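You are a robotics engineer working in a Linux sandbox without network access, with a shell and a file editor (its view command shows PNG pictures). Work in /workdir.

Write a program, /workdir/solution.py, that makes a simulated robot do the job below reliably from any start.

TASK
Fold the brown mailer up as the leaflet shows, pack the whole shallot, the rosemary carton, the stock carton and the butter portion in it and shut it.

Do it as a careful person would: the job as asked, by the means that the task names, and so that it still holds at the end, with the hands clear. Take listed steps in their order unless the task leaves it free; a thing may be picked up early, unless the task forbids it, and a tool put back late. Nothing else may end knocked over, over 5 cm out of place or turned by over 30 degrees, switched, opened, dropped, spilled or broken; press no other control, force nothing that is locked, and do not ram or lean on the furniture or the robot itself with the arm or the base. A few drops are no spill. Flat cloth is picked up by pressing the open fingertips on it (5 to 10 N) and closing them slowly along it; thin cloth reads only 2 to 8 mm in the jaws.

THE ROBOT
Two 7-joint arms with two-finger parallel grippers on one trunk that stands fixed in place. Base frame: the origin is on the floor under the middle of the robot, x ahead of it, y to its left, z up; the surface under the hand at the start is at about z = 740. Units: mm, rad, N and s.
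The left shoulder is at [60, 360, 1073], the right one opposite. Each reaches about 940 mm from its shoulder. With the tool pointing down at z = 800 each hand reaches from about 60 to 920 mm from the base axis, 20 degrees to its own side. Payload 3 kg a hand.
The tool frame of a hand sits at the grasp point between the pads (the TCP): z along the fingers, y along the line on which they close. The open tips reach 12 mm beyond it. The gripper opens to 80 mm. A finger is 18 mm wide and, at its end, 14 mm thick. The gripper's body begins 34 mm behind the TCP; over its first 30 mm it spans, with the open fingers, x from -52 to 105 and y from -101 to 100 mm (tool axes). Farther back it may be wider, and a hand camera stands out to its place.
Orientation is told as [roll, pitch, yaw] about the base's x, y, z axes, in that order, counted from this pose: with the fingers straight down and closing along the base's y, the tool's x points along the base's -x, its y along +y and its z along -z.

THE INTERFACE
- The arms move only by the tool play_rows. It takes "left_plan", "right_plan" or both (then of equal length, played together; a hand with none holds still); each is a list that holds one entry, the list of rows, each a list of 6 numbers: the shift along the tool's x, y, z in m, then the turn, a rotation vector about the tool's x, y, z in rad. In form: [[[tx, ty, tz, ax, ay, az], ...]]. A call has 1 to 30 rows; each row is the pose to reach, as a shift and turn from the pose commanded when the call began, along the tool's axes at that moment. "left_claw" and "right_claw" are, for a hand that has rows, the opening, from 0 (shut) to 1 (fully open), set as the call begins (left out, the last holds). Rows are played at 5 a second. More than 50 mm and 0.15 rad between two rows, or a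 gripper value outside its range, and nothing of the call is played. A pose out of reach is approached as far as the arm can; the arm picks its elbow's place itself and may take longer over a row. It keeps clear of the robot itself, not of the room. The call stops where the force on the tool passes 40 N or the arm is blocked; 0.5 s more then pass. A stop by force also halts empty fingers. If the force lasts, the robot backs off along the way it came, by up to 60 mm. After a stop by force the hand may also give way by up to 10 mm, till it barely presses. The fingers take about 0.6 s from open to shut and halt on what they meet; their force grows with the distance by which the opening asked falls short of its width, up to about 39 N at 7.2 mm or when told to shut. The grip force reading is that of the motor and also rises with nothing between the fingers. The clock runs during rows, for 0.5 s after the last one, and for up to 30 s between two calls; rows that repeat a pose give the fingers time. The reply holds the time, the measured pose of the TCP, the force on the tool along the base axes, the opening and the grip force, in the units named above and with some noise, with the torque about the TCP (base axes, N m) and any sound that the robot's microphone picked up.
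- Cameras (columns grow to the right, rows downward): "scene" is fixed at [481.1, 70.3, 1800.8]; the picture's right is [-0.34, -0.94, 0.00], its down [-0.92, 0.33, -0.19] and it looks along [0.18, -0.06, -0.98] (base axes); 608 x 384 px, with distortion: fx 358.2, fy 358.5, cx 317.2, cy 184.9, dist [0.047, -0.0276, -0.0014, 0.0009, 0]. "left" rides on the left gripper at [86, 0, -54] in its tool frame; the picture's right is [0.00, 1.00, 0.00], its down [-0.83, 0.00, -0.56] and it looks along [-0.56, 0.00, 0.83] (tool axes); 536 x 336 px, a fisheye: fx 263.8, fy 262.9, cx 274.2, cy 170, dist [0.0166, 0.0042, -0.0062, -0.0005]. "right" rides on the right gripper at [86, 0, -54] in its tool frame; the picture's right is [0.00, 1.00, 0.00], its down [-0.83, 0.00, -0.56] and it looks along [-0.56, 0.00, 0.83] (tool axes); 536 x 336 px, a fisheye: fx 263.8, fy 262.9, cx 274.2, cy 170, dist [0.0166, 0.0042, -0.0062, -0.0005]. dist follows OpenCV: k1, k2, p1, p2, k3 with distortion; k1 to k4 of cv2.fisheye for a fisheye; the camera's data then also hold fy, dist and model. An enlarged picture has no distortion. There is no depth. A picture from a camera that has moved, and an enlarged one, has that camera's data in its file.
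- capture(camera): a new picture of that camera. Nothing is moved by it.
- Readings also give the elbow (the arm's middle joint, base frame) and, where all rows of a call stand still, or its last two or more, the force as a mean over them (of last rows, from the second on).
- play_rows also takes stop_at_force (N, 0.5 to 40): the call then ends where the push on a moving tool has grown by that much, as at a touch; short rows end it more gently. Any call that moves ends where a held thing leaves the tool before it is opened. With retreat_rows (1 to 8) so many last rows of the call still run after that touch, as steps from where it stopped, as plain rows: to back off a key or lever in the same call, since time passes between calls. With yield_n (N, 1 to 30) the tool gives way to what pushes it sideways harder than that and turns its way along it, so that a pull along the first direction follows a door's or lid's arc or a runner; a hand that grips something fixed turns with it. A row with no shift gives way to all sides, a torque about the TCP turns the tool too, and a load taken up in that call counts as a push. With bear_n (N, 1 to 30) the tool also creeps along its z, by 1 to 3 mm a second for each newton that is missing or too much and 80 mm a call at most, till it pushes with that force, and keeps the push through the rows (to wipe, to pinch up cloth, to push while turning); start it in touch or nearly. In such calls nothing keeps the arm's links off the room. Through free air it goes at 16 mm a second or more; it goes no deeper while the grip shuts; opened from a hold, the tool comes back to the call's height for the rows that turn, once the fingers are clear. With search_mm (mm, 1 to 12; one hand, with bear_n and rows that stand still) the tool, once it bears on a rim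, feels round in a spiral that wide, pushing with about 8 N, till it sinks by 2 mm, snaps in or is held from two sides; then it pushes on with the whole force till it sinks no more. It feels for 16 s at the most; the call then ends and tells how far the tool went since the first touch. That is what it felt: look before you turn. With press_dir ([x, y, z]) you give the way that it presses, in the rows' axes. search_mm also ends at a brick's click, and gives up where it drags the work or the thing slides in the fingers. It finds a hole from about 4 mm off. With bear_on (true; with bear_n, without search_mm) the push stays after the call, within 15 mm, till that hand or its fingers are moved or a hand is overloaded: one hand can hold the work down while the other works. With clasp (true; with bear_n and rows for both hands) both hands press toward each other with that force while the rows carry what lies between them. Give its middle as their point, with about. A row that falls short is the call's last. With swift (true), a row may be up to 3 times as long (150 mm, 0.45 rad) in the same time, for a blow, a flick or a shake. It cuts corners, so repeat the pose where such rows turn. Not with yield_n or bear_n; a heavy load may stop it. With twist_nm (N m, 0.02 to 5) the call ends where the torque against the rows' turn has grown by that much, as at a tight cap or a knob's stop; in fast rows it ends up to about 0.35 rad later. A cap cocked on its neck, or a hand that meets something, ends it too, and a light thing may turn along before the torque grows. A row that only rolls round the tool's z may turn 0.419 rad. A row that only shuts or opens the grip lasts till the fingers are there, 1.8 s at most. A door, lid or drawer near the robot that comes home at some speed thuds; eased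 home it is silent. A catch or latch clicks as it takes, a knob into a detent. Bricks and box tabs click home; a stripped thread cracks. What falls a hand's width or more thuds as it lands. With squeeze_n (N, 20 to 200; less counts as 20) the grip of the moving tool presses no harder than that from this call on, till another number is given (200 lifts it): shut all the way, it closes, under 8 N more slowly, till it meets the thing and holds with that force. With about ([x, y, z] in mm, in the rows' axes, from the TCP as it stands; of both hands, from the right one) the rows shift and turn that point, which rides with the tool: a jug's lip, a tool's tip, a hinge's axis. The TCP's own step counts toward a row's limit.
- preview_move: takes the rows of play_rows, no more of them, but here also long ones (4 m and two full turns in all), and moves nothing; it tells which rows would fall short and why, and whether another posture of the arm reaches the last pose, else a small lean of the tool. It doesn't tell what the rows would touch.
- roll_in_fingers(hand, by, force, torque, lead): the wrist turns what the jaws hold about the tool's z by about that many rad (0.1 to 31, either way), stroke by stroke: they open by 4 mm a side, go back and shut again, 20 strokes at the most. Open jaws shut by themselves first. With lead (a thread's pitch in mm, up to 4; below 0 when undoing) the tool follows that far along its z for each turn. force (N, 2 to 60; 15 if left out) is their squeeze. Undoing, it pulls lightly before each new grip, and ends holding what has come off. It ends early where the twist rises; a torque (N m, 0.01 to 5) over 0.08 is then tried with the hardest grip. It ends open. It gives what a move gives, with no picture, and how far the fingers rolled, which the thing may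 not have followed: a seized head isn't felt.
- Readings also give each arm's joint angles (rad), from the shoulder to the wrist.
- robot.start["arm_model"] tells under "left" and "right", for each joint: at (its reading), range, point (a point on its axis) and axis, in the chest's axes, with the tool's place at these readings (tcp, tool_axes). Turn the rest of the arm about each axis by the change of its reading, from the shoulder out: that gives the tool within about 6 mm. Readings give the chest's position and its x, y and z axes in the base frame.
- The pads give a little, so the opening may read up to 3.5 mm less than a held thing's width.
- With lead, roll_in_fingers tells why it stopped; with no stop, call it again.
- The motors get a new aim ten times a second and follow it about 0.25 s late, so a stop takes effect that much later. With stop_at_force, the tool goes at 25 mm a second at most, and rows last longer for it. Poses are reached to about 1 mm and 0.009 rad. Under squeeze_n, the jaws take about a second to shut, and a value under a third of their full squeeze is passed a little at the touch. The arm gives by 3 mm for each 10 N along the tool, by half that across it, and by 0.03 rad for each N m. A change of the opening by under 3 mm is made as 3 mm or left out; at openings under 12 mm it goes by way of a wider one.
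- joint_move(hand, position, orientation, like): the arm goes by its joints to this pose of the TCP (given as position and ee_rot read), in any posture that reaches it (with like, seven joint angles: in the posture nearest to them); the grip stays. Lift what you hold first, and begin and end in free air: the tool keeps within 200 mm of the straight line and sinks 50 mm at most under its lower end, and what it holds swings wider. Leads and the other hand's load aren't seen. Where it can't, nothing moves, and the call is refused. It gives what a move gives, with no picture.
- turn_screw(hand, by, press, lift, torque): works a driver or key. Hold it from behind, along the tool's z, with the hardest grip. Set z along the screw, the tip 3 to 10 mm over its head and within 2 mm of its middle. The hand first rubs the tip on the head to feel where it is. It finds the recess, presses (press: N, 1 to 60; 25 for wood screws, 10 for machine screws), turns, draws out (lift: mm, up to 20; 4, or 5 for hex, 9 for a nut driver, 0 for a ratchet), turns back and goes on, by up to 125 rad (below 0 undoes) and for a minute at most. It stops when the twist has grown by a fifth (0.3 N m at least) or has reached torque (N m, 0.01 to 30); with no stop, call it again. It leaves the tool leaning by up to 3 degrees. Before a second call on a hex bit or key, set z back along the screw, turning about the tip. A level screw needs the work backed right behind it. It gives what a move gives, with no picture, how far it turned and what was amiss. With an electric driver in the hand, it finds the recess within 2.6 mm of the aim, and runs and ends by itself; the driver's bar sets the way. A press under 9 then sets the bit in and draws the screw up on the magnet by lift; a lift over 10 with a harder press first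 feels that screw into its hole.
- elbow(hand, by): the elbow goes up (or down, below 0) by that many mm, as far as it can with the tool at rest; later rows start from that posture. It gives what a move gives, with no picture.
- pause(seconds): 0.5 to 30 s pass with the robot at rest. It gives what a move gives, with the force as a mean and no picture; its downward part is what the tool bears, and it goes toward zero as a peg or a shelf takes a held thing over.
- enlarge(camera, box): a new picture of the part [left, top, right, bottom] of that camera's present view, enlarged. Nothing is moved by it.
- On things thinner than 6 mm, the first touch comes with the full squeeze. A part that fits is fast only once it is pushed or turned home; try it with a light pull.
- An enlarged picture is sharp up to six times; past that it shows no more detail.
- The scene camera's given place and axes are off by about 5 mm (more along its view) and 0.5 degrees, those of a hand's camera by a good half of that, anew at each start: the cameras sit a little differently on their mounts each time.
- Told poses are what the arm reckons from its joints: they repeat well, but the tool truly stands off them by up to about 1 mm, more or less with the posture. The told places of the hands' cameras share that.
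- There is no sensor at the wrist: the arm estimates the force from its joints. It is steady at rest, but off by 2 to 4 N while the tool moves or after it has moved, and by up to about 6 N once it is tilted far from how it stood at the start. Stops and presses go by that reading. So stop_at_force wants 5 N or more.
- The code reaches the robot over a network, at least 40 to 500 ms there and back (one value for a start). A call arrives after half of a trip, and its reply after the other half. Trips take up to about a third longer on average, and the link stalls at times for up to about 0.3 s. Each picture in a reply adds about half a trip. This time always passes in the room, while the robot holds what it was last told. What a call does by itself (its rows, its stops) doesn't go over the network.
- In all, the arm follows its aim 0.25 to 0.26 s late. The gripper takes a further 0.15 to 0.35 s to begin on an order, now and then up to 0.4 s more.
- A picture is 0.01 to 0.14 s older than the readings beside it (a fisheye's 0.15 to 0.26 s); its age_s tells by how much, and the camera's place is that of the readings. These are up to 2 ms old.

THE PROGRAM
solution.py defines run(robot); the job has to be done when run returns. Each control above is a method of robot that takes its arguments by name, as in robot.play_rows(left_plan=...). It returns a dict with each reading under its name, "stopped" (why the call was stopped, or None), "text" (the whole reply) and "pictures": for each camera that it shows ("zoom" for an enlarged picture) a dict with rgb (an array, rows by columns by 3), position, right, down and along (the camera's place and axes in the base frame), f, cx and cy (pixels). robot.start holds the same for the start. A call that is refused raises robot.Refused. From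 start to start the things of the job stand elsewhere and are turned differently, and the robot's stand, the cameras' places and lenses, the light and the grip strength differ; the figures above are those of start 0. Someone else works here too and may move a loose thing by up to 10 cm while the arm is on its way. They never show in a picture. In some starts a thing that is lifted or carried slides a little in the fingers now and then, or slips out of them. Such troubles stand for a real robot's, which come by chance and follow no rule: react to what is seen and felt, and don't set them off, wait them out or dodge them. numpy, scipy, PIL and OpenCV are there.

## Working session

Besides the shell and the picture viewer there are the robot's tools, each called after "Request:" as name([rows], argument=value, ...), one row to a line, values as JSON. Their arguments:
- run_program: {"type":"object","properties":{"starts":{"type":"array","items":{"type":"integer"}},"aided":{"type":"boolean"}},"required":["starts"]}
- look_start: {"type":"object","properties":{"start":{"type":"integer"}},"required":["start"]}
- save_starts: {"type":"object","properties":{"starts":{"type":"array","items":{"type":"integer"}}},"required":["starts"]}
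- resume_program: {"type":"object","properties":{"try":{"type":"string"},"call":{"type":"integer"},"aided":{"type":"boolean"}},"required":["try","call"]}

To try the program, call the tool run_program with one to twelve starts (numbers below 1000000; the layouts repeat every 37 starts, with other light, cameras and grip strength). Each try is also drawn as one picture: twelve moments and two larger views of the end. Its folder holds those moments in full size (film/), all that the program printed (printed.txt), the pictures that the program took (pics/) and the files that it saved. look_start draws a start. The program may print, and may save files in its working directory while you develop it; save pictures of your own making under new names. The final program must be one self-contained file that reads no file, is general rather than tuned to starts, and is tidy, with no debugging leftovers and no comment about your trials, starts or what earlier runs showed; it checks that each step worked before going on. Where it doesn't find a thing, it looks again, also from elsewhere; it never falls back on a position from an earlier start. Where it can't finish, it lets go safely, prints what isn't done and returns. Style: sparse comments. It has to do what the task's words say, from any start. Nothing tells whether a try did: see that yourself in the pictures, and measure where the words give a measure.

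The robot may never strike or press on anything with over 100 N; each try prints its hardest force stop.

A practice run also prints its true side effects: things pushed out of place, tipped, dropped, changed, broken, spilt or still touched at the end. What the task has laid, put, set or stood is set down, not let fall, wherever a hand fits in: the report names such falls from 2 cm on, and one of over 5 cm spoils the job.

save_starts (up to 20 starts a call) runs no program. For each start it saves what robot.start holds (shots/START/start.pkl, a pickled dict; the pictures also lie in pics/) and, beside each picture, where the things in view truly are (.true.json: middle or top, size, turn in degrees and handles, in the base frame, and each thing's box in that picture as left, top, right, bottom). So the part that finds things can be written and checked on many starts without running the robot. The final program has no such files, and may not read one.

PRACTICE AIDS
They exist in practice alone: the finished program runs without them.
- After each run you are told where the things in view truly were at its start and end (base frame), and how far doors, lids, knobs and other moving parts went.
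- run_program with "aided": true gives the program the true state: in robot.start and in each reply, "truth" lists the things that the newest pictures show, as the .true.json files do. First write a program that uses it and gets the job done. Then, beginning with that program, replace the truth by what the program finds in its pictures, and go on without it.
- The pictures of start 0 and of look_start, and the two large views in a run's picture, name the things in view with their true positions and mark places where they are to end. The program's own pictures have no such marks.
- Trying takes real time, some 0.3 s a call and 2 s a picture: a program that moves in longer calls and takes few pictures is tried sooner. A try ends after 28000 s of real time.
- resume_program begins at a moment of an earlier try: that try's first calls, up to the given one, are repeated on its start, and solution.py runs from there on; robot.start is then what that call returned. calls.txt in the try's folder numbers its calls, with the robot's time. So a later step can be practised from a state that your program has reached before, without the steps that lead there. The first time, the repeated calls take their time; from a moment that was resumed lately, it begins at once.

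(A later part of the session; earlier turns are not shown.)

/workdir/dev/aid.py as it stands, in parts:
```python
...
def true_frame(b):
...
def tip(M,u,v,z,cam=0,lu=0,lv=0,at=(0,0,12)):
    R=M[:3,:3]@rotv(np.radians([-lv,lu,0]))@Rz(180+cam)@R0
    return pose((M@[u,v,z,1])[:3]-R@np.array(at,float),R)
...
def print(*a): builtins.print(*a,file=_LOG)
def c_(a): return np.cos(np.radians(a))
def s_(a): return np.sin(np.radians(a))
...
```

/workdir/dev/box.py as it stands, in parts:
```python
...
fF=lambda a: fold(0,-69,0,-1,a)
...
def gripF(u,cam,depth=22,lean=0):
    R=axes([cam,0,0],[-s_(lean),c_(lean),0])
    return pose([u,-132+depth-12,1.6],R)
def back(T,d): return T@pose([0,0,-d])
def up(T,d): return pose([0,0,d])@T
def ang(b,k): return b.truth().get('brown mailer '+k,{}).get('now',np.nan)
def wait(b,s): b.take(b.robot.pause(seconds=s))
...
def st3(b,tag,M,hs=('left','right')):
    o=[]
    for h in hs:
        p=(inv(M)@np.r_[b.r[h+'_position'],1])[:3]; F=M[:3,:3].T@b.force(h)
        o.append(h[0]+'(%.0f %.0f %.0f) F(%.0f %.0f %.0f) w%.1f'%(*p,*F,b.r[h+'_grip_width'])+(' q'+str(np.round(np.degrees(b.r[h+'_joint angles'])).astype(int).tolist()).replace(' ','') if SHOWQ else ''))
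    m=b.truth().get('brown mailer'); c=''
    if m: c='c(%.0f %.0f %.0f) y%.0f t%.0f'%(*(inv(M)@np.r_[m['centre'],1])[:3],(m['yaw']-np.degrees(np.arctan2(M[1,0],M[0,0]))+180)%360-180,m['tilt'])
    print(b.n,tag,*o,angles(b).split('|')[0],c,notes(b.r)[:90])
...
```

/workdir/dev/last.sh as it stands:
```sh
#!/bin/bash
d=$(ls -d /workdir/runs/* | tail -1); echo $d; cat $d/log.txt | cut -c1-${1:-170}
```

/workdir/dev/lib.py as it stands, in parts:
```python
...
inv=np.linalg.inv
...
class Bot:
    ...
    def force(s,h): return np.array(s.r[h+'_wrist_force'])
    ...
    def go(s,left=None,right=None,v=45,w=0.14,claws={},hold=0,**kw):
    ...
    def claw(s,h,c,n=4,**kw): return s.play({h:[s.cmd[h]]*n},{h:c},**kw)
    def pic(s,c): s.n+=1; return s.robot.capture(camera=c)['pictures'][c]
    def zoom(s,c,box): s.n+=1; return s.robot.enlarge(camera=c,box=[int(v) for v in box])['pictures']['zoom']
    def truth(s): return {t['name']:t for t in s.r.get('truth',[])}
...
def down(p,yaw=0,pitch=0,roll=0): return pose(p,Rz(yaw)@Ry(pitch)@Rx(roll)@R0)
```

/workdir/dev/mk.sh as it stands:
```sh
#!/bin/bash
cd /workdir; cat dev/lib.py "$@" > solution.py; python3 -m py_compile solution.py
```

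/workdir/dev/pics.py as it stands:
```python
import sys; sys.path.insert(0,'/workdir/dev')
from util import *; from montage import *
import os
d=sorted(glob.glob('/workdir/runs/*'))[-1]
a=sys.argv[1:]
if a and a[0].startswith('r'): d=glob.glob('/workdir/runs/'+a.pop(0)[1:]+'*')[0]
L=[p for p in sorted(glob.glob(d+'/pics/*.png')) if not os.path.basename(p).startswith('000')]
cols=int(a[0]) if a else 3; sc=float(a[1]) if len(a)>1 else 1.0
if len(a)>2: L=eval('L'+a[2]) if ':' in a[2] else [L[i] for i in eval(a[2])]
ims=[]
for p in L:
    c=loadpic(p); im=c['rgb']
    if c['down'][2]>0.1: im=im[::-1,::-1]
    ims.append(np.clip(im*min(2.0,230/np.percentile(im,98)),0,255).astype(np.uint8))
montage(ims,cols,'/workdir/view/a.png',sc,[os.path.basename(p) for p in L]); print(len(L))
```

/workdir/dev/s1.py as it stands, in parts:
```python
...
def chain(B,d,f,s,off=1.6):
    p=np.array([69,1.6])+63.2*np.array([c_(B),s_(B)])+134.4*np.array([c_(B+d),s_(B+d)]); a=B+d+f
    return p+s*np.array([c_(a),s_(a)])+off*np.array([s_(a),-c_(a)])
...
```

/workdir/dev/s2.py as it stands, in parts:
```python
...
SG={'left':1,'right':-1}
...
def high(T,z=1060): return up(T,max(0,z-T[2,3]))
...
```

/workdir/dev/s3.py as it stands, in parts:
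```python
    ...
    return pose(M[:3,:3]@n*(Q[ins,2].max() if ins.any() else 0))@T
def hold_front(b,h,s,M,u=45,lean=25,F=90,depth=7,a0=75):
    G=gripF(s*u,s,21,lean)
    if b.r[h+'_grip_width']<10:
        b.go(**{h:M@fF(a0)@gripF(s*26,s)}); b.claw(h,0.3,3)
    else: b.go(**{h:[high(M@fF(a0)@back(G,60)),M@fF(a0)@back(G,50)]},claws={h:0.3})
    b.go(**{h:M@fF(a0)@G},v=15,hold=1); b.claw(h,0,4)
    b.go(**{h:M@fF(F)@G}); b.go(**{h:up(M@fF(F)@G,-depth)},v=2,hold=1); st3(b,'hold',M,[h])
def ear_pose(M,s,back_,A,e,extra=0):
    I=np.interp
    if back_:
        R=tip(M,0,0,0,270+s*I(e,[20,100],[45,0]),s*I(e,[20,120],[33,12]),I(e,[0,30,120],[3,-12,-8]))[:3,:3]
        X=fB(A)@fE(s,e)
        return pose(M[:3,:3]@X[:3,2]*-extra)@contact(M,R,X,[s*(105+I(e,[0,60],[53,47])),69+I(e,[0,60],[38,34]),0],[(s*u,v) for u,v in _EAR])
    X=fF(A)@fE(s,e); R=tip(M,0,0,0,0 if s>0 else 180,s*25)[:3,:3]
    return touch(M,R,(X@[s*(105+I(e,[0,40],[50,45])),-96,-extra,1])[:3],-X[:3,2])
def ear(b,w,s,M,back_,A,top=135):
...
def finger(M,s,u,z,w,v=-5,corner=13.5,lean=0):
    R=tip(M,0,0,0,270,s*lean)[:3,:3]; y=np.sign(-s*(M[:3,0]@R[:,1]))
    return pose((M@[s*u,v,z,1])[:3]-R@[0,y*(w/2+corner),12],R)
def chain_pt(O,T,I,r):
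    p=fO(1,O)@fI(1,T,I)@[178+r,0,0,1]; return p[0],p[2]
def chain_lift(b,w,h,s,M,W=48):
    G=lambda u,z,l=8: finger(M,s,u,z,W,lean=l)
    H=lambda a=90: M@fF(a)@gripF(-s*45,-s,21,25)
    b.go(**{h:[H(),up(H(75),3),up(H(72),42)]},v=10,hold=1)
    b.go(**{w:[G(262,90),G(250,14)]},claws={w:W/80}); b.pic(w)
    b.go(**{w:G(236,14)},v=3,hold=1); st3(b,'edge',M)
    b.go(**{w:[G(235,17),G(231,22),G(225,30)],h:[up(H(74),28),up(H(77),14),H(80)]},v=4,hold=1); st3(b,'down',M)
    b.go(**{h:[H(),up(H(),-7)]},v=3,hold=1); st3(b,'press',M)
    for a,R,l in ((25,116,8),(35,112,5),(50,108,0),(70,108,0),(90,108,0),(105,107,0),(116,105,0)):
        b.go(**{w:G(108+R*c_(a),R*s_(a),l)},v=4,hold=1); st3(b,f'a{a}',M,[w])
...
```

Request:
resume_program(try="037_start5", call=66, aided=true)

```text
start 5: the program ran to its end; ended at 245 s after 16 calls; force stops 1, the hardest at 40 N; side effects: kit box back is still touched; kit box lid is still touched; kit box right inner is still touched; picture: runs/049_start5/film.png
truly, at the start (base frame, mm): brown mailer middle [613.0, 9.0, 742.0], turned -172.0 degrees; whole shallot middle [640.0, 304.0, 755.0], turned -166.0 degrees; brown mailer inside top [614.0, 5.0, 743.0], turned -172.0 degrees; rosemary carton middle [480.0, 249.0, 751.0], turned -50.0 degrees; stock carton middle [588.0, -419.0, 751.0], turned 68.0 degrees; butter portion middle [448.0, -336.0, 751.0], turned 58.0 degrees; brown mailer right lid wing middle [523.0, -208.0, 742.0], turned to 0.0 degrees (shut 90.0, open 0.0); brown mailer front wall middle [599.0, 108.0, 742.0], turned to -0.0 degrees (shut 90.0, open 0.0); brown mailer lid middle [642.0, -189.0, 742.0], turned to -0.0 degrees (shut 90.0, open 0.0); brown mailer tuck flap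 middle [655.0, -283.0, 742.0], turned to 0.0 degrees (shut 90.0, open 0.0); brown mailer left front ear middle [734.0, 126.0, 742.0], turned to -0.0 degrees (shut 90.0, open 0.0); brown mailer right back ear middle [493.0, -109.0, 742.0], turned to -0.0 degrees (shut 90.0, open 0.0); brown mailer right front ear middle [465.0, 88.0, 742.0], turned to -0.0 degrees (shut 90.0, open 0.0); brown mailer back wall middle [628.0, -91.0, 742.0], turned to 0.0 degrees (shut 90.0, open 0.0); brown mailer left outer wall middle [752.0, 29.0, 742.0], turned to 0.0 degrees (shut 90.0, open 0.0); brown mailer right outer wall middle [475.0, -11.0, 742.0], turned to 0.0 degrees (shut 90.0, open 0.0)
truly, at the end (base frame, mm): brown mailer middle [506.0, -3.0, 741.0], turned -91.0 degrees; whole shallot middle [690.0, 369.0, 755.0], turned 180.0 degrees; brown mailer inside top [510.0, -3.0, 743.0], turned -91.0 degrees; rosemary carton middle [541.0, 389.0, 751.0], turned 0.0 degrees; stock carton middle [588.0, -419.0, 751.0], turned 68.0 degrees; brown mailer right inner wall middle [501.0, -212.0, 741.0], turned to 0.3 degrees (shut 90.0, open 0.0); brown mailer right wall top middle [502.0, -178.0, 742.0], turned to -0.3 degrees (shut 90.0, open 0.0); brown mailer back wall middle [549.0, -4.0, 759.0], turned to 146.6 degrees (shut 90.0, open 0.0); brown mailer right outer wall middle [503.0, -143.0, 742.0], turned to 0.0 degrees (shut 90.0, open 0.0); brown mailer lid middle [464.0, -2.0, 809.0], turned to 4.1 degrees (shut 90.0, open 0.0); brown mailer right back ear middle [554.0, -137.0, 770.0], turned to -26.3 degrees (shut 90.0, open 0.0); brown mailer left back ear middle [561.0, 128.0, 770.0], turned to -26.3 degrees (shut 90.0, open 0.0); brown mailer front wall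 middle [429.0, -1.0, 772.0], turned to 73.9 degrees (shut 90.0, open 0.0); brown mailer right front ear middle [425.0, -137.0, 771.0], turned to 0.0 degrees (shut 90.0, open 0.0); brown mailer right lid wing middle [459.0, -122.0, 810.0], turned to 0.2 degrees (shut 90.0, open 0.0); brown mailer left lid wing middle [465.0, 119.0, 810.0], turned to 0.1 degrees (shut 90.0, open 0.0)
truly, parts that move: brown mailer right lid wing turns from 90 (shut) to 0 (open) degrees: 0 at the start, 0 to 0.2 on the way, 0.2 at the end; brown mailer front wall turns from 90 (shut) to 0 (open) degrees: -0 at the start, -0 to 87.1 on the way, 73.9 at the end; brown mailer lid turns from 90 (shut) to 0 (open) degrees: -0 at the start, -0.4 to 14.9 on the way, 4.1 at the end; brown mailer tuck flap turns from 90 (shut) to 0 (open) degrees: 0 at the start, -0.7 to 0 on the way, -0.7 at the end; brown mailer left front ear turns from 90 (shut) to 0 (open) degrees: -0 at the start, -0 to -0 on the way, 0 at the end; brown mailer right back ear turns from 90 (shut) to 0 (open) degrees: -0 at the start, -27 to 0.1 on the way, -26.3 at the end; brown mailer right front ear turns from 90 (shut) to 0 (open) degrees: -0 at the start, -0 to -0 on the way, 0 at the end; brown mailer back wall turns from 90 (shut) to 0 (open) degrees: 0 at the start, 0 to 146.9 on the way, 146.6 at the end
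```

```bash
cd /workdir; dev/last.sh 250
```

```text
/workdir/runs/049_start5
4 hold r(201 11 18) F(0 -6 23) w39.9 F=74 B=65  c(1 -0 2) y0 t0 
6 near l(-30 195 224) F(2 1 0) w0.0 B=65  c(1 -0 2) y0 t0 
7 a95 l(-31 58 253) F(2 1 1) w0.0 F=74 B=94 lid=1  c(1 -0 2) y0 t0 
8 a125 l(-30 -58 210) F(2 2 1) w0.0 F=74 B=122 lid=4  c(1 -0 2) y0 t0 
9 a135 l(-31 -55 149) F(1 1 0) w0.0 F=74 lid=5  c(1 1 1) y0 t0 
10 a142 l(-31 -32 102) F(2 1 2) w0.0 F=74 B=137 lid=10 tuck=-1 RBe=-2  c(1 1 1) y0 t0 
11 a147 l(-30 -5 72) F(0 0 6) w0.0 F=74 B=140 lid=15 LBe=-8 RBe=-8  c(1 1 1) y0 t0 
12 a151 l(-29 17 55) F(1 -5 17) w0.0 F=74 B=145 lid=15 LBe=-18 RBe=-18 RI=1  c(1 3 1) y-1 t0 
ABORT 13 stops so far: 1, the hardest at 40 N / stopped in row 7 (right hand): the force on the tool passed its limit at 40 N (the readings are from after the stop); the commanded pose is now the measured one
```

```bash
cd /workdir
cat > dev/m.py <<'E'
def main(b):
    M=true_frame(b); s=-1; w='left'; h='right'
    b.cmd[h]=up(M@fF(90)@gripF(45,1,21,25),-7); b.pic(w)
    for z in (16,14,12.5,11,10):
        b.go(**{w:tip(M,s*105,-5,z,270)},v=1,hold=2); st3(b,f'z{z}',M,[w])
        wait(b,5); st3(b,'  w',M,[w])
    print('CALL',b.n)
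    b.claw(w,0.4,4); st3(b,'open',M,[w]); b.go(**{w:up(b.cmd[w],80)}); st3(b,'up',M,[w]); b.pic(w); b.pic(h)
E
dev/mk.sh dev/aid.py dev/box.py dev/clr.py dev/s2.py dev/s3.py dev/m.py
```

```text
(no output)
```

Request:
resume_program(try="048_start5", call=127, aided=true)

```text
start 5: the program ran to its end; ended at 393 s after 11 calls; force stops 1, the hardest at 41 N; side effects: kit box front is still touched; kit box right front ear is still touched; kit box left inner is still touched; kit box left roll is still touched; picture: runs/050_start5/film.png
truly, at the start (base frame, mm): brown mailer middle [613.0, 9.0, 742.0], turned -172.0 degrees; whole shallot middle [640.0, 304.0, 755.0], turned -166.0 degrees; brown mailer inside top [614.0, 5.0, 743.0], turned -172.0 degrees; rosemary carton middle [480.0, 249.0, 751.0], turned -50.0 degrees; stock carton middle [588.0, -419.0, 751.0], turned 68.0 degrees; butter portion middle [448.0, -336.0, 751.0], turned 58.0 degrees; brown mailer right lid wing middle [523.0, -208.0, 742.0], turned to 0.0 degrees (shut 90.0, open 0.0); brown mailer front wall middle [599.0, 108.0, 742.0], turned to -0.0 degrees (shut 90.0, open 0.0); brown mailer lid middle [642.0, -189.0, 742.0], turned to -0.0 degrees (shut 90.0, open 0.0); brown mailer tuck flap middle [655.0, -283.0, 742.0], turned to 0.0 degrees (shut 90.0, open 0.0); brown mailer left front ear middle [734.0, 126.0, 742.0], turned to -0.0 degrees (shut 90.0, open 0.0); brown mailer right back ear middle [493.0, -109.0, 742.0], turned to -0.0 degrees (shut 90.0, open 0.0); brown mailer right front ear middle [465.0, 88.0, 742.0], turned to -0.0 degrees (shut 90.0, open 0.0); brown mailer back wall middle [628.0, -91.0, 742.0], turned to 0.0 degrees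 (shut 90.0, open 0.0); brown mailer left outer wall middle [752.0, 29.0, 742.0], turned to 0.0 degrees (shut 90.0, open 0.0); brown mailer right outer wall middle [475.0, -11.0, 742.0], turned to 0.0 degrees (shut 90.0, open 0.0)
truly, at the end (base frame, mm): brown mailer middle [502.0, -3.0, 741.0], turned -90.0 degrees; whole shallot middle [690.0, 369.0, 755.0], turned 180.0 degrees; brown mailer inside top [506.0, -3.0, 743.0], turned -90.0 degrees; rosemary carton middle [541.0, 389.0, 751.0], turned 0.0 degrees; stock carton middle [588.0, -419.0, 751.0], turned 68.0 degrees; butter portion middle [439.0, -410.0, 751.0], turned 0.0 degrees; brown mailer left outer wall middle [501.0, 106.0, 773.0], turned to 89.9 degrees (shut 90.0, open 0.0); brown mailer left inner wall middle [501.0, 98.0, 776.0], turned to 109.0 degrees (shut 90.0, open 0.0); brown mailer left wall top middle [501.0, 102.0, 806.0], turned to 68.1 degrees (shut 90.0, open 0.0); brown mailer left front ear middle [463.0, 102.0, 772.0], turned to 89.6 degrees (shut 90.0, open 0.0); brown mailer left back ear middle [543.0, 102.0, 775.0], turned to 89.6 degrees (shut 90.0, open 0.0); brown mailer front wall middle [432.0, -3.0, 773.0], turned to 89.4 degrees (shut 90.0, open 0.0); brown mailer right front ear middle [433.0, -139.0, 772.0], turned to 0.6 degrees (shut 90.0, open 0.0); brown mailer right outer wall middle [502.0, -143.0, 742.0], turned to 0.4 degrees (shut 90.0, open 0.0); brown mailer back wall middle [574.0, -3.0, 773.0], turned to 83.8 degrees (shut 90.0, open 0.0); brown mailer left lid wing middle [585.0, 118.0, 873.0], turned to 0.4 degrees (shut 90.0, open 0.0)
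truly, parts that move: brown mailer right lid wing turns from 90 (shut) to 0 (open) degrees: 0 at the start, 0 to 0 on the way, 0 at the end; brown mailer front wall turns from 90 (shut) to 0 (open) degrees: -0 at the start, -0 to 89.6 on the way, 89.4 at the end; brown mailer lid turns from 90 (shut) to 0 (open) degrees: -0 at the start, -0 to -0 on the way, -0 at the end; brown mailer tuck flap turns from 90 (shut) to 0 (open) degrees: 0 at the start, 0 to 0 on the way, 0 at the end; brown mailer left front ear turns from 90 (shut) to 0 (open) degrees: -0 at the start, -0 to 89.9 on the way, 89.6 at the end; brown mailer right back ear turns from 90 (shut) to 0 (open) degrees: -0 at the start, -0 to -0 on the way, -0 at the end; brown mailer right front ear turns from 90 (shut) to 0 (open) degrees: -0 at the start, -0 to 0.6 on the way, 0.6 at the end; brown mailer back wall turns from 90 (shut) to 0 (open) degrees: 0 at the start, 0 to 84.5 on the way, 83.8 at the end
```

```bash
cd /workdir; dev/last.sh 250
```

```text
/workdir/runs/050_start5
2 z16 l(-105 -4 34) F(-1 -8 28) w10.9 F=89 B=84 LFe=90 LBe=90 LO=90 LT=70 LI=108  c(0 0 1) y-0 t0 
3   w l(-105 -4 34) F(-1 -7 28) w10.9 F=89 B=84 LFe=90 LBe=90 LO=90 LT=70 LI=108  c(0 0 1) y-0 t0 
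4 z14 l(-105 -4 34) F(-2 -9 33) w10.9 F=89 B=84 LFe=90 LBe=90 LO=90 LT=70 LI=108  c(0 0 1) y-0 t0 
5   w l(-105 -4 34) F(-2 -8 33) w10.8 F=89 B=84 LFe=90 LBe=90 LO=90 LT=70 LI=108  c(0 0 1) y-0 t0 
6 z12.5 l(-105 -3 34) F(-3 -10 36) w10.8 F=89 B=84 LFe=90 LBe=90 LO=90 LT=70 LI=108  c(0 0 1) y-0 t0 
7   w l(-105 -3 34) F(-1 -7 34) w10.8 F=89 B=84 LFe=90 LBe=90 LO=90 LT=70 LI=108  c(0 0 1) y-0 t0 
ABORT 8 stops so far: 1, the hardest at 41 N / stopped in row 3 (left hand): the force on the tool passed its limit at 41 N (the readings are from after the stop); the commanded pose is now the measured one
```

```bash
cd /workdir; cat > dev/m.py <<'E'
def main(b):
    M=true_frame(b); s=-1; w='left'; h='right'
    b.cmd[h]=up(M@fF(90)@gripF(45,1,21,25),-7); b.pic(h); b.pic(w)
    b.cmd[w]=tip(M,s*105,-5,16,270)
    for k,t in b.truth().items():
        if 'left' in k or 'back wall' in k: print(k,np.round((inv(M)@np.r_[t['pivot'],1])[:3],1),t['now'],t.get('size'))
    b.zoom(h,[170,0,380,130]); b.zoom(w,[190,60,360,200])
    b.go(**{w:tip(M,s*105,-5,21,270)},v=2,hold=2); st3(b,'ease',M,[w])
    b.claw(w,0,5); st3(b,'shut',M,[w])
    for z in (18,15,13):
        b.go(**{w:tip(M,s*105,-5,z,270)},v=1,hold=2); st3(b,f'z{z}',M,[w])
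        wait(b,4); st3(b,'  w',M,[w])
    b.zoom(h,[170,0,380,130])
    for k,t in b.truth().items():
        if 'left' in k or 'back wall' in k: print(k,np.round((inv(M)@np.r_[t['pivot'],1])[:3],1),t['now'])
E
dev/mk.sh dev/aid.py dev/box.py dev/clr.py dev/s2.py dev/s3.py dev/m.py
```

```text
(no output)
```

Request:
resume_program(try="048_start5", call=128, aided=true)

```text
start 5: the program ran to its end; ended at 394 s after 13 calls; force stops 0; side effects: kit box front is still touched; kit box right front ear is still touched; kit box left side is still touched; kit box left inner is still touched; kit box left roll is still touched; picture: runs/051_start5/film.png
truly, at the start (base frame, mm): brown mailer middle [613.0, 9.0, 742.0], turned -172.0 degrees; whole shallot middle [640.0, 304.0, 755.0], turned -166.0 degrees; brown mailer inside top [614.0, 5.0, 743.0], turned -172.0 degrees; rosemary carton middle [480.0, 249.0, 751.0], turned -50.0 degrees; stock carton middle [588.0, -419.0, 751.0], turned 68.0 degrees; butter portion middle [448.0, -336.0, 751.0], turned 58.0 degrees; brown mailer right lid wing middle [523.0, -208.0, 742.0], turned to 0.0 degrees (shut 90.0, open 0.0); brown mailer front wall middle [599.0, 108.0, 742.0], turned to -0.0 degrees (shut 90.0, open 0.0); brown mailer lid middle [642.0, -189.0, 742.0], turned to -0.0 degrees (shut 90.0, open 0.0); brown mailer tuck flap middle [655.0, -283.0, 742.0], turned to 0.0 degrees (shut 90.0, open 0.0); brown mailer left front ear middle [734.0, 126.0, 742.0], turned to -0.0 degrees (shut 90.0, open 0.0); brown mailer right back ear middle [493.0, -109.0, 742.0], turned to -0.0 degrees (shut 90.0, open 0.0); brown mailer right front ear middle [465.0, 88.0, 742.0],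 turned to -0.0 degrees (shut 90.0, open 0.0); brown mailer back wall middle [628.0, -91.0, 742.0], turned to 0.0 degrees (shut 90.0, open 0.0); brown mailer left outer wall middle [752.0, 29.0, 742.0], turned to 0.0 degrees (shut 90.0, open 0.0); brown mailer right outer wall middle [475.0, -11.0, 742.0], turned to 0.0 degrees (shut 90.0, open 0.0)
truly, at the end (base frame, mm): brown mailer middle [501.0, -3.0, 741.0], turned -90.0 degrees; whole shallot middle [690.0, 369.0, 755.0], turned 180.0 degrees; brown mailer inside top [505.0, -3.0, 743.0], turned -90.0 degrees; rosemary carton middle [541.0, 389.0, 751.0], turned 0.0 degrees; stock carton middle [588.0, -419.0, 751.0], turned 68.0 degrees; butter portion middle [439.0, -410.0, 751.0], turned 0.0 degrees; brown mailer left outer wall middle [500.0, 105.0, 773.0], turned to 90.1 degrees (shut 90.0, open 0.0); brown mailer left inner wall middle [500.0, 99.0, 776.0], turned to 109.0 degrees (shut 90.0, open 0.0); brown mailer left wall top middle [500.0, 102.0, 806.0], turned to 71.1 degrees (shut 90.0, open 0.0); brown mailer left front ear middle [462.0, 102.0, 772.0], turned to 89.7 degrees (shut 90.0, open 0.0); brown mailer left back ear middle [542.0, 102.0, 775.0], turned to 89.7 degrees (shut 90.0, open 0.0); brown mailer front wall middle [431.0, -3.0, 773.0], turned to 89.3 degrees (shut 90.0, open 0.0); brown mailer right front ear middle [432.0, -139.0, 772.0], turned to 0.4 degrees (shut 90.0, open 0.0); brown mailer right outer wall middle [501.0, -143.0, 742.0], turned to 0.4 degrees (shut 90.0, open 0.0); brown mailer back wall middle [573.0, -3.0, 773.0], turned to 83.9 degrees (shut 90.0, open 0.0); brown mailer left lid wing middle [584.0, 118.0, 873.0], turned to 0.4 degrees (shut 90.0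, open 0.0)
truly, parts that move: brown mailer right lid wing turns from 90 (shut) to 0 (open) degrees: 0 at the start, 0 to 0 on the way, 0 at the end; brown mailer front wall turns from 90 (shut) to 0 (open) degrees: -0 at the start, -0 to 89.5 on the way, 89.3 at the end; brown mailer lid turns from 90 (shut) to 0 (open) degrees: -0 at the start, -0 to -0 on the way, -0 at the end; brown mailer tuck flap turns from 90 (shut) to 0 (open) degrees: 0 at the start, 0 to 0 on the way, 0 at the end; brown mailer left front ear turns from 90 (shut) to 0 (open) degrees: -0 at the start, -0 to 89.9 on the way, 89.7 at the end; brown mailer right back ear turns from 90 (shut) to 0 (open) degrees: -0 at the start, -0 to -0 on the way, -0 at the end; brown mailer right front ear turns from 90 (shut) to 0 (open) degrees: -0 at the start, -0 to 0.5 on the way, 0.4 at the end; brown mailer back wall turns from 90 (shut) to 0 (open) degrees: 0 at the start, 0 to 83.9 on the way, 83.9 at the end
```

```bash
cd /workdir; dev/last.sh 250; python3 dev/pics.py 3 0.8
```

```text
/workdir/runs/051_start5
brown mailer left inner wall [-102.6   -0.2   67. ] 106.7 None
brown mailer left outer wall [-108.6   -0.2    1. ] 89.7 None
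brown mailer left wall top [-108.6   -0.2   64. ] 69.7 None
brown mailer left front ear [-105.   -69.2   34. ] 89.6 None
brown mailer left back ear [-105.2   71.8   34. ] 89.6 None
brown mailer back wall [-0.2 69.2  1. ] 83.8 None
brown mailer left lid wing [-97.2  82.7 129. ] 0.5 None
5 ease l(-104 -4 34) F(2 -1 7) w12.2 F=90 B=84 LFe=90 LBe=90 LO=90 LT=70 LI=107  c(0 0 1) y-0 t0 
6 shut l(-106 -4 34) F(0 0 7) w9.2 F=90 B=84 LFe=90 LBe=90 LO=90 LT=68 LI=112  c(0 0 1) y-0 t0 
7 z18 l(-106 -4 34) F(-2 -2 15) w9.2 F=90 B=84 LFe=90 LBe=90 LO=90 LT=68 LI=112  c(0 0 1) y-0 t0 
8   w l(-105 -4 34) F(-2 -2 15) w9.2 F=90 B=84 LFe=90 LBe=90 LO=90 LT=68 LI=112  c(0 0 1) y-0 t0 
9 z15 l(-105 -4 34) F(-3 -4 23) w9.2 F=90 B=84 LFe=90 LBe=90 LO=90 LT=68 LI=112  c(0 0 1) y-0 t0 
10   w l(-105 -4 34) F(-3 -3 22) w9.2 F=89 B=84 LFe=90 LBe=90 LO=90 LT=69 LI=111  c(0 0 1) y-0 t0 
11 z13 l(-105 -4 34) F(-2 -3 25) w9.2 F=89 B=84 LFe=90 LBe=90 LO=90 LT=70 LI=110  c(0 0 1) y-0 t0 
12   w l(-105 -4 34) F(-3 -4 24) w9.2 F=89 B=84 LFe=90 LBe=90 LO=90 LT=71 LI=109  c(0 0 1) y-0 t0 
brown mailer left outer wall [-107.6   -0.2    1. ] 90.1
brown mailer left inner wall [-101.6   -0.3   67. ] 109.2
brown mailer left wall top [-107.6   -0.2   64. ] 70.8
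brown mailer left front ear [-105.   -69.2   34. ] 89.7
brown mailer left back ear [-104.2   72.8   34. ] 89.7
brown mailer back wall [ 0.8 69.2  1. ] 83.9
brown mailer left lid wing [-96.2  83.7 129. ] 0.4
5
```

View /workdir/view/a.png

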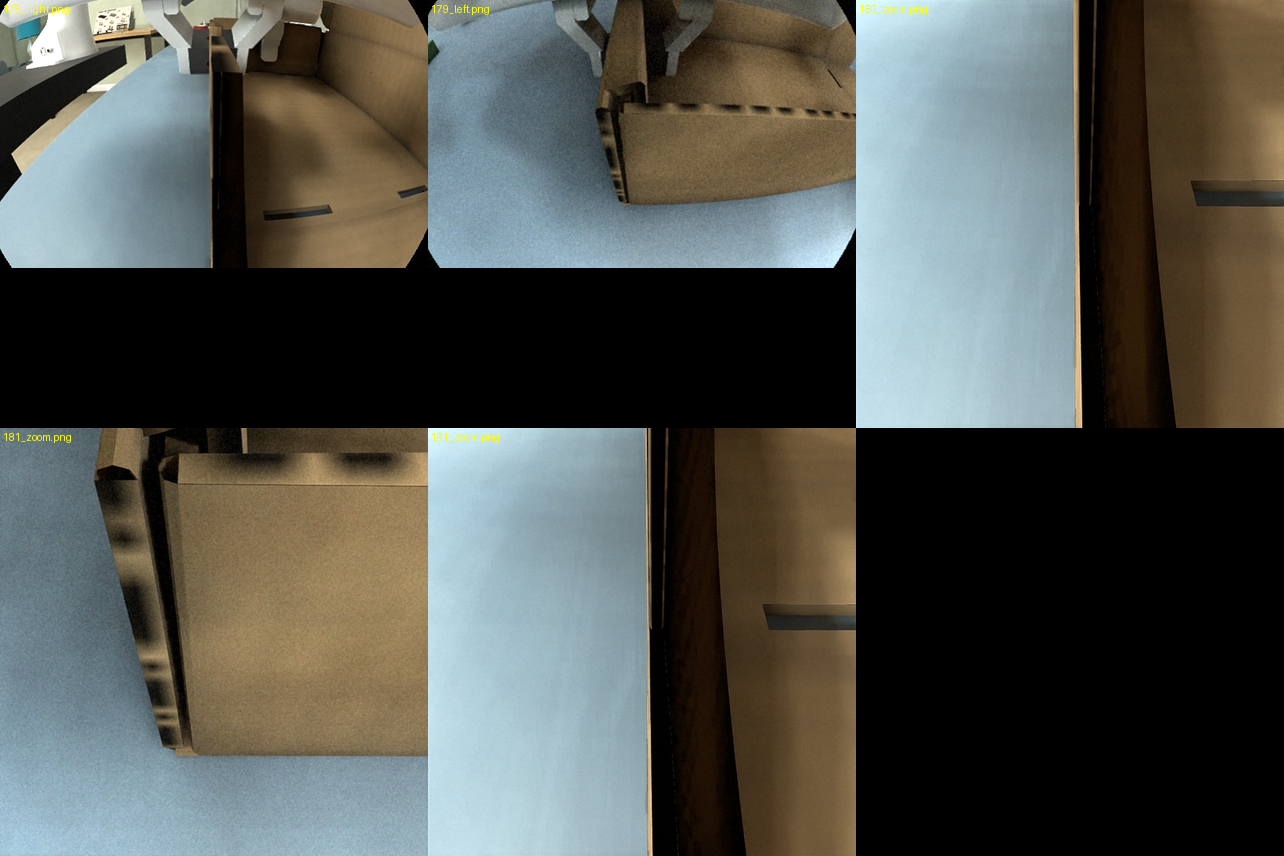

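```bash
cd /workdir; cat > dev/m.py <<'E'
def main(b):
    M=true_frame(b); s=-1; w='left'; h='right'
    b.cmd[h]=up(M@fF(90)@gripF(45,1,21,25),-7); b.pic(w)
    T=lambda z: tip(M,s*105,-5,z,270)
    for W in (10,9,8):
        b.go(**{w:T(25)},v=2,claws={w:18/80},hold=3)
        b.claw(w,W/80,5); st3(b,f'W{W}',M,[w]); print(b.r['left_grip_force'])
        for z in (19,16,14):
            b.go(**{w:T(z)},v=1,hold=2); st3(b,f'z{z}',M,[w])
        wait(b,6); st3(b,'  w',M,[w])
        if ang(b,'left wall top')>80: break
    print('CALL',b.n)
    b.claw(w,0.4,4); st3(b,'open',M,[w]); b.go(**{w:up(b.cmd[w],80)}); st3(b,'up',M,[w]); b.pic(w); b.pic(h)
E
dev/mk.sh dev/aid.py dev/box.py dev/clr.py dev/s2.py dev/s3.py dev/m.py
```

```text
(no output)
```

Request:
resume_program(try="048_start5", call=122, aided=true)

```text
start 5: the program ran to its end; ended at 398 s after 17 calls; force stops 0; side effects: kit box front is still touched; kit box right front ear is still touched; picture: runs/052_start5/film.png
truly, at the start (base frame, mm): brown mailer middle [613.0, 9.0, 742.0], turned -172.0 degrees; whole shallot middle [640.0, 304.0, 755.0], turned -166.0 degrees; brown mailer inside top [614.0, 5.0, 743.0], turned -172.0 degrees; rosemary carton middle [480.0, 249.0, 751.0], turned -50.0 degrees; stock carton middle [588.0, -419.0, 751.0], turned 68.0 degrees; butter portion middle [448.0, -336.0, 751.0], turned 58.0 degrees; brown mailer right lid wing middle [523.0, -208.0, 742.0], turned to 0.0 degrees (shut 90.0, open 0.0); brown mailer front wall middle [599.0, 108.0, 742.0], turned to -0.0 degrees (shut 90.0, open 0.0); brown mailer lid middle [642.0, -189.0, 742.0], turned to -0.0 degrees (shut 90.0, open 0.0); brown mailer tuck flap middle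 [655.0, -283.0, 742.0], turned to 0.0 degrees (shut 90.0, open 0.0); brown mailer left front ear middle [734.0, 126.0, 742.0], turned to -0.0 degrees (shut 90.0, open 0.0); brown mailer right back ear middle [493.0, -109.0, 742.0], turned to -0.0 degrees (shut 90.0, open 0.0); brown mailer right front ear middle [465.0, 88.0, 742.0], turned to -0.0 degrees (shut 90.0, open 0.0); brown mailer back wall middle [628.0, -91.0, 742.0], turned to 0.0 degrees (shut 90.0, open 0.0); brown mailer left outer wall middle [752.0, 29.0, 742.0], turned to 0.0 degrees (shut 90.0, open 0.0); brown mailer right outer wall middle [475.0, -11.0, 742.0], turned to 0.0 degrees (shut 90.0, open 0.0)
truly, at the end (base frame, mm): brown mailer middle [501.0, -3.0, 742.0], turned -90.0 degrees; whole shallot middle [690.0, 369.0, 755.0], turned 180.0 degrees; brown mailer inside top [505.0, -3.0, 743.0], turned -90.0 degrees; rosemary carton middle [541.0, 389.0, 751.0], turned 0.0 degrees; stock carton middle [588.0, -419.0, 751.0], turned 68.0 degrees; butter portion middle [439.0, -410.0, 751.0], turned 0.0 degrees; brown mailer left wall top middle [500.0, 102.0, 805.0], turned to 79.4 degrees (shut 90.0, open 0.0); brown mailer front wall middle [431.0, -3.0, 773.0], turned to 89.6 degrees (shut 90.0, open 0.0); brown mailer left inner wall middle [500.0, 98.0, 775.0], turned to 99.8 degrees (shut 90.0, open 0.0); brown mailer left outer wall middle [500.0, 105.0, 773.0], turned to 89.6 degrees (shut 90.0, open 0.0); brown mailer left front ear middle [462.0, 102.0, 772.0], turned to 89.6 degrees (shut 90.0, open 0.0); brown mailer left back ear middle [539.0, 102.0, 773.0], turned to 89.6 degrees (shut 90.0, open 0.0); brown mailer left lid wing middle [575.0, 118.0, 874.0], turned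 to 0.4 degrees (shut 90.0, open 0.0); brown mailer right front ear middle [432.0, -139.0, 772.0], turned to 0.4 degrees (shut 90.0, open 0.0); brown mailer right outer wall middle [501.0, -143.0, 742.0], turned to 0.4 degrees (shut 90.0, open 0.0); brown mailer lid middle [575.0, -3.0, 872.0], turned to -0.5 degrees (shut 90.0, open 0.0)
truly, parts that move: brown mailer right lid wing turns from 90 (shut) to 0 (open) degrees: 0 at the start, 0 to 0 on the way, 0 at the end; brown mailer front wall turns from 90 (shut) to 0 (open) degrees: -0 at the start, -0 to 89.6 on the way, 89.6 at the end; brown mailer lid turns from 90 (shut) to 0 (open) degrees: -0 at the start, -0.5 to -0 on the way, -0.5 at the end; brown mailer tuck flap turns from 90 (shut) to 0 (open) degrees: 0 at the start, 0 to 0 on the way, 0 at the end; brown mailer left front ear turns from 90 (shut) to 0 (open) degrees: -0 at the start, -0 to 90 on the way, 89.6 at the end; brown mailer right back ear turns from 90 (shut) to 0 (open) degrees: -0 at the start, -0 to -0 on the way, -0 at the end; brown mailer right front ear turns from 90 (shut) to 0 (open) degrees: -0 at the start, -0 to 0.5 on the way, 0.4 at the end; brown mailer back wall turns from 90 (shut) to 0 (open) degrees: 0 at the start, 0 to 87.7 on the way, 87.7 at the end
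```

```bash
cd /workdir; dev/last.sh 250
```

```text
/workdir/runs/052_start5
3 W10 l(-105 -5 36) F(3 1 1) w10.7 F=90 B=83 LFe=90 LBe=90 LO=90 LT=57 LI=120  c(0 -1 2) y-0 t0 
1.8
4 z19 l(-105 -5 35) F(2 -1 12) w10.8 F=90 B=83 LFe=90 LBe=90 LO=90 LT=60 LI=118  c(0 -1 1) y-0 t0 
5 z16 l(-105 -5 34) F(1 -2 16) w11.4 F=90 B=84 LFe=90 LBe=90 LO=90 LT=66 LI=111  c(0 -1 1) y-0 t0 
6 z14 l(-105 -5 34) F(0 -4 22) w11.7 F=89 B=84 LFe=90 LBe=90 LO=90 LT=69 LI=108  c(0 0 1) y-0 t0 
7   w l(-105 -4 34) F(-0 -4 22) w11.7 F=89 B=84 LFe=90 LBe=90 LO=90 LT=70 LI=107  c(0 0 1) y-0 t0 
9 W9 l(-105 -5 36) F(1 2 -0) w9.2 F=90 B=84 LFe=90 LBe=90 LO=90 LT=65 LI=115  c(0 0 2) y-0 t0 
2.0
10 z19 l(-105 -4 34) F(-2 -2 10) w9.4 F=90 B=84 LFe=90 LBe=90 LO=90 LT=66 LI=114  c(0 0 1) y-0 t0 
11 z16 l(-105 -4 34) F(-1 -1 16) w9.9 F=90 B=84 LFe=90 LBe=90 LO=90 LT=69 LI=110  c(0 0 1) y-0 t0 
12 z14 l(-105 -4 33) F(-2 -3 19) w10.3 F=89 B=84 LFe=90 LBe=90 LO=90 LT=75 LI=104  c(0 0 1) y-0 t0 
13   w l(-105 -4 33) F(-2 -3 18) w10.2 F=89 B=88 LFe=90 LBe=90 LO=90 LT=81 LI=99  c(0 0 1) y-0 t0 heard: click, click
CALL 13
14 open l(-105 -4 33) F(3 1 1) w31.5 F=90 B=88 LFe=90 LBe=90 LO=90 LT=80 LI=100  c(0 0 1) y-0 t0 
15 up l(-105 -5 105) F(3 -1 0) w31.5 F=90 LFe=90 LBe=90 LO=90 LT=79 LI=100  c(0 0 1) y-0 t0 
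```

```bash
cd /workdir
python3 - <<'E'
s=open('/workdir/dev/s3.py').read()
s=s[:s.index('def hold_front(')]+'''def HF(M,h,a=90): return M@fF(a)@gripF(-SG[h]*45,-SG[h],21,25)
def hold_front(b,h,M,a0=75,old=None):
    s=-SG[h]
    if b.r[h+'_grip_width']<10 and not old:
        b.go(**{h:M@fF(a0)@gripF(s*26,s)}); b.claw(h,0.3,3)
    else: b.go(**{h:[back(HF(M,h,a0),130),back(HF(M,h,a0),40)]},claws={h:0.3})
    b.go(**{h:HF(M,h,a0)},v=15,hold=1); b.claw(h,0,4)
    if old:
        b.go(**{old:HF(M,old)},v=4); b.claw(old,0.3,3); b.go(**{old:[back(HF(M,old),100),side(M,old)]})
    b.go(**{h:HF(M,h)}); b.go(**{h:up(HF(M,h),-7)},v=2,hold=1); st3(b,'hold',M,[h])
def side(M,h): return tip(M,-SG[h]*270,-40,170,270-SG[h]*45)
'''+s[s.index('def ear_pose('):s.index('def chain_lift(')]+'''def chain_lift(b,w,h,s,M,locked,W=48):
    G=lambda u,z,l=8: finger(M,s,u,z,W,lean=l)
    H=lambda a=90: HF(M,h,a)
    L=[up(H(),z) for z in (2,23,15,7,0)] if locked else [up(H(75),3),up(H(72),42),up(H(74),28),up(H(77),14),H(80)]
    b.go(**{h:[H()]+L[:2]},v=10,hold=1)
    b.go(**{w:[G(262,90),G(250,14)]},claws={w:W/80}); b.pic(w)
    b.go(**{w:G(236,14)},v=3,hold=1); st3(b,'edge',M)
    b.go(**{w:[G(235,17),G(231,22),G(225,30)],h:L[2:]},v=4,hold=1); st3(b,'down',M)
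    b.go(**{h:[H(),up(H(),-7)]},v=3,hold=1); st3(b,'press',M)
    for K in (((25,116,8),(35,112,5),(50,108,0)),((70,108,0),(90,108,0)),((105,107,0),(116,105,0))):
        b.go(**{w:[G(108+R*c_(a),R*s_(a),l) for a,R,l in K]},v=6,hold=1); st3(b,f'a{K[-1][0]}',M,[w])
def chain_roll(b,w,s,M,W=48):
    def path(a,O=90):
        T=a*0.6
        if a<=90: return finger(M,s,*chain_pt(O,T,a-T,51),W)
        return finger(M,s,*chain_pt(O,T,a-T,37.5),W,corner=0)
    b.pic(w); f0=b.force(w)[2]
    b.go(**{w:[path(a) for a in range(63,85,3)]},hold=1); st3(b,'r84',M,[w])
    for a in range(90,136,5):
        b.go(**{w:path(a)},v=1.5,hold=1)
        for i in range(15):
            if b.force(w)[2]-f0<13: break
            wait(b,2)
        st3(b,f'r{a} {i}',M,[w])
def click(b,w,s,M):
    T=lambda z,u=105: tip(M,s*u,-5,z,270)
    for u,z,W in ((102,33,36),(103,30,26),(104,27,18)):
        b.go(**{w:T(z,u)},v=2,claws={w:W/80},hold=2); st3(b,f'W{W}',M,[w])
    for W in (9,8,7):
        b.go(**{w:T(25)},v=2,claws={w:18/80},hold=2)
        heard='click' in b.claw(w,W/80,5)['text']; st3(b,f'W{W}',M,[w])
        heard|='click' in b.go(**{w:T(13)},v=1.5,hold=2)['text']; st3(b,'z13',M,[w])
        for i in range(4):
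            wait(b,3); st3(b,'  w',M,[w]); heard|='click' in b.r['text']
            if heard: break
        if heard: break
    b.go(**{w:T(10)},v=1.5,hold=2); wait(b,6); st3(b,'set',M,[w])
    b.go(**{w:T(23)},v=4); b.claw(w,0.35,3); b.go(**{w:[T(110),side(M,w)]}); st3(b,'done',M,[w])
def walls(b):
    M=true_frame(b)
    hold_front(b,'right',M); M=true_frame(b)
    b.go(left=[down([480,330,1000],-90)])
    ear(b,'left',-1,M,False,90); ear(b,'left',-1,M,True,65); b.go(left=side(M,'left')); print('CALL',b.n)
    hold_front(b,'left',M,90,'right'); b.pic('right')
    ear(b,'right',1,M,False,90); ear(b,'right',1,M,True,68); print('CALL',b.n)
    chain_lift(b,'right','left',1,M,False); print('CALL',b.n); chain_roll(b,'right',1,M); click(b,'right',1,M); print('CALL',b.n)
    hold_front(b,'right',M,90,'left')
    chain_lift(b,'left','right',-1,M,True); print('CALL',b.n); chain_roll(b,'left',-1,M); click(b,'left',-1,M); print('CALL',b.n)
'''
open('/workdir/dev/s3.py','w').write(s)
E
cat > dev/m.py <<'E'
def main(b):
    walls(b); b.pic('scene')
E
dev/mk.sh dev/aid.py dev/box.py dev/clr.py dev/s2.py dev/s3.py dev/m.py
```

```text
(no output)
```

Request:
resume_program(try="037_start5", call=66, aided=true)

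```text
start 5: the program ran to its end; ended at 280 s after 24 calls; force stops 0; side effects: kit box front is still touched; picture: runs/053_start5/film.png
truly, at the start (base frame, mm): brown mailer middle [613.0, 9.0, 742.0], turned -172.0 degrees; whole shallot middle [640.0, 304.0, 755.0], turned -166.0 degrees; brown mailer inside top [614.0, 5.0, 743.0], turned -172.0 degrees; rosemary carton middle [480.0, 249.0, 751.0], turned -50.0 degrees; stock carton middle [588.0, -419.0, 751.0], turned 68.0 degrees; butter portion middle [448.0, -336.0, 751.0], turned 58.0 degrees; brown mailer right lid wing middle [523.0, -208.0, 742.0], turned to 0.0 degrees (shut 90.0, open 0.0); brown mailer front wall middle [599.0, 108.0, 742.0], turned to -0.0 degrees (shut 90.0, open 0.0); brown mailer lid middle [642.0, -189.0, 742.0], turned to -0.0 degrees (shut 90.0, open 0.0); brown mailer tuck flap middle [655.0, -283.0, 742.0], turned to 0.0 degrees (shut 90.0, open 0.0); brown mailer left front ear middle [734.0, 126.0, 742.0], turned to -0.0 degrees (shut 90.0, open 0.0); brown mailer right back ear middle [493.0, -109.0, 742.0], turned to -0.0 degrees (shut 90.0, open 0.0); brown mailer right front ear middle [465.0, 88.0, 742.0], turned to -0.0 degrees (shut 90.0, open 0.0); brown mailer back wall middle [628.0, -91.0, 742.0], turned to 0.0 degrees (shut 90.0, open 0.0); brown mailer left outer wall middle [752.0, 29.0, 742.0], turned to 0.0 degrees (shut 90.0, open 0.0); brown mailer right outer wall middle [475.0, -11.0, 742.0], turned to 0.0 degrees (shut 90.0, open 0.0)
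truly, at the end (base frame, mm): brown mailer middle [501.0, -4.0, 741.0], turned -90.0 degrees; whole shallot middle [690.0, 369.0, 755.0], turned 180.0 degrees; brown mailer inside top [505.0, -4.0, 743.0], turned -90.0 degrees; rosemary carton middle [541.0, 389.0, 751.0], turned 0.0 degrees; stock carton middle [588.0, -419.0, 751.0], turned 68.0 degrees; butter portion middle [439.0, -410.0, 751.0], turned 0.0 degrees; brown mailer front wall middle [432.0, -4.0, 773.0], turned to 89.9 degrees (shut 90.0, open 0.0); brown mailer right front ear middle [432.0, -140.0, 772.0], turned to 0.0 degrees (shut 90.0, open 0.0); brown mailer right outer wall middle [501.0, -144.0, 742.0], turned to 0.3 degrees (shut 90.0, open 0.0); brown mailer back wall middle [582.0, -4.0, 771.0], turned to 68.8 degrees (shut 90.0, open 0.0); brown mailer left front ear middle [463.0, 106.0, 772.0], turned to 79.7 degrees (shut 90.0, open 0.0); brown mailer right back ear middle [581.0, -140.0, 770.0], turned to 0.1 degrees (shut 90.0, open 0.0); brown mailer lid middle [618.0, -4.0, 863.0], turned to -0.4 degrees (shut 90.0, open 0.0); brown mailer left back ear middle [552.0, 105.0, 781.0], turned to 82.1 degrees (shut 90.0, open 0.0); brown mailer left outer wall middle [501.0, 136.0, 742.0], turned to 0.3 degrees (shut 90.0, open 0.0); brown mailer right lid wing middle [618.0, -125.0, 865.0], turned to 0.2 degrees (shut 90.0, open 0.0)
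truly, parts that move: brown mailer right lid wing turns from 90 (shut) to 0 (open) degrees: 0 at the start, 0 to 0.2 on the way, 0.2 at the end; brown mailer front wall turns from 90 (shut) to 0 (open) degrees: -0 at the start, -0 to 90.3 on the way, 89.9 at the end; brown mailer lid turns from 90 (shut) to 0 (open) degrees: -0 at the start, -0.4 to -0 on the way, -0.4 at the end; brown mailer tuck flap turns from 90 (shut) to 0 (open) degrees: 0 at the start, 0 to 0 on the way, 0 at the end; brown mailer left front ear turns from 90 (shut) to 0 (open) degrees: -0 at the start, -0 to 134.6 on the way, 79.7 at the end; brown mailer right back ear turns from 90 (shut) to 0 (open) degrees: -0 at the start, -0 to 0.1 on the way, 0.1 at the end; brown mailer right front ear turns from 90 (shut) to 0 (open) degrees: -0 at the start, -0 to -0 on the way, 0 at the end; brown mailer back wall turns from 90 (shut) to 0 (open) degrees: 0 at the start, 0 to 78 on the way, 68.8 at the end
```

```bash
cd /workdir; dev/last.sh 190 | sed 's/ c(.*t[0-9]* / /'
```

```text
/workdir/runs/053_start5
6 hold r(46 -68 55) F(-1 -2 19) w2.9 F=90 B=66  
9 e45 l(-154 -49 39) F(1 -1 -0) w0.0 F=90 B=66 LFe=44  
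10 e90 l(-120 -24 40) F(0 2 0) w0.0 F=90 B=66 LFe=90  
11 e135 l(-90 -25 40) F(1 2 1) w0.0 F=90 B=66 LFe=135  
13 off l(-206 -37 89) F(4 2 0) w0.0 r(44 -69 54) F(-1 -1 17) w2.9 F=90 B=66 LFe=80  
15 e45 l(-157 61 53) F(3 2 1) w0.0 F=90 B=78 LFe=80 LBe=37  
16 e90 l(-125 38 63) F(1 2 1) w0.0 F=90 B=75 LFe=80 LBe=89  
17 e135 l(-86 42 63) F(1 -1 2) w0.0 F=90 B=73 LFe=80 LBe=140  
19 off l(-207 52 107) F(2 1 0) w0.0 r(44 -69 54) F(-1 -1 16) w2.9 F=90 LFe=80 LBe=82  
CALL 20
GAP 0
SHORT left 85 0.05 left hand out of reach, approached as far as the arm can: row 9 (row 9: the arm would meet the other arm; short by 16.0 mm and 0.052 rad)
ABORT 21 left hand out of reach, approached as far as the arm can: row 9 (row 9: the arm would meet the other arm; short by 16.0 mm and 0.052 rad)
```

```bash
cd /workdir; python3 - <<'E'
s=open('/workdir/dev/s3.py').read()
a=s.index('def hold_front('); e=s.index('def side(')
s=s[:a]+'''def let_go(b,h,M,a0):
    b.go(**{h:[HF(M,h),HF(M,h,a0)]},v=4); b.claw(h,0.3,3); b.go(**{h:[back(HF(M,h,a0),100),side(M,h)]})
def hold_front(b,h,M,a0=75):
    s=-SG[h]
    if b.r[h+'_grip_width']<10 and b.cmd[h][2,3]<830:
        b.go(**{h:M@fF(a0)@gripF(s*26,s)}); b.claw(h,0.3,3)
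    else: b.go(**{h:[back(HF(M,h,a0),130),back(HF(M,h,a0),40)]},claws={h:0.3})
    b.go(**{h:HF(M,h,a0)},v=15,hold=1); b.claw(h,0,4)
    b.go(**{h:HF(M,h)}); b.go(**{h:up(HF(M,h),-7)},v=2,hold=1); st3(b,'hold',M,[h])
'''+s[e:]
s=s.replace("return tip(M,-SG[h]*270,-40,170,270-SG[h]*45)","return tip(M,-SG[h]*330,-60,190,270-SG[h]*45)")
s=s[:s.index('def walls(')]+'''def walls1(b):
    M=true_frame(b)
    hold_front(b,'right',M); M=true_frame(b)
    b.go(left=[down([480,330,1000],-90)])
    ear(b,'left',-1,M,False,90); ear(b,'left',-1,M,True,65); b.go(left=side(M,'left')); print('CALL',b.n)
def walls2(b):
    M=true_frame(b); b.go(left=side(M,'left'))
    let_go(b,'right',M,76); M=true_frame(b); hold_front(b,'left',M); b.pic('right')
    ear(b,'right',1,M,False,90); ear(b,'right',1,M,True,68); print('CALL',b.n)
    chain_lift(b,'right','left',1,M,False); print('CALL',b.n); chain_roll(b,'right',1,M); click(b,'right',1,M); print('CALL',b.n)
    let_go(b,'left',M,90); M=true_frame(b); hold_front(b,'right',M,90)
    chain_lift(b,'left','right',-1,M,True); print('CALL',b.n); chain_roll(b,'left',-1,M); click(b,'left',-1,M); print('CALL',b.n)
'''
open('/workdir/dev/s3.py','w').write(s)
E
cat > dev/m.py <<'E'
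def main(b):
    walls2(b); b.pic('scene')
E
dev/mk.sh dev/aid.py dev/box.py dev/clr.py dev/s2.py dev/s3.py dev/m.py
```

```text
(no output)
```

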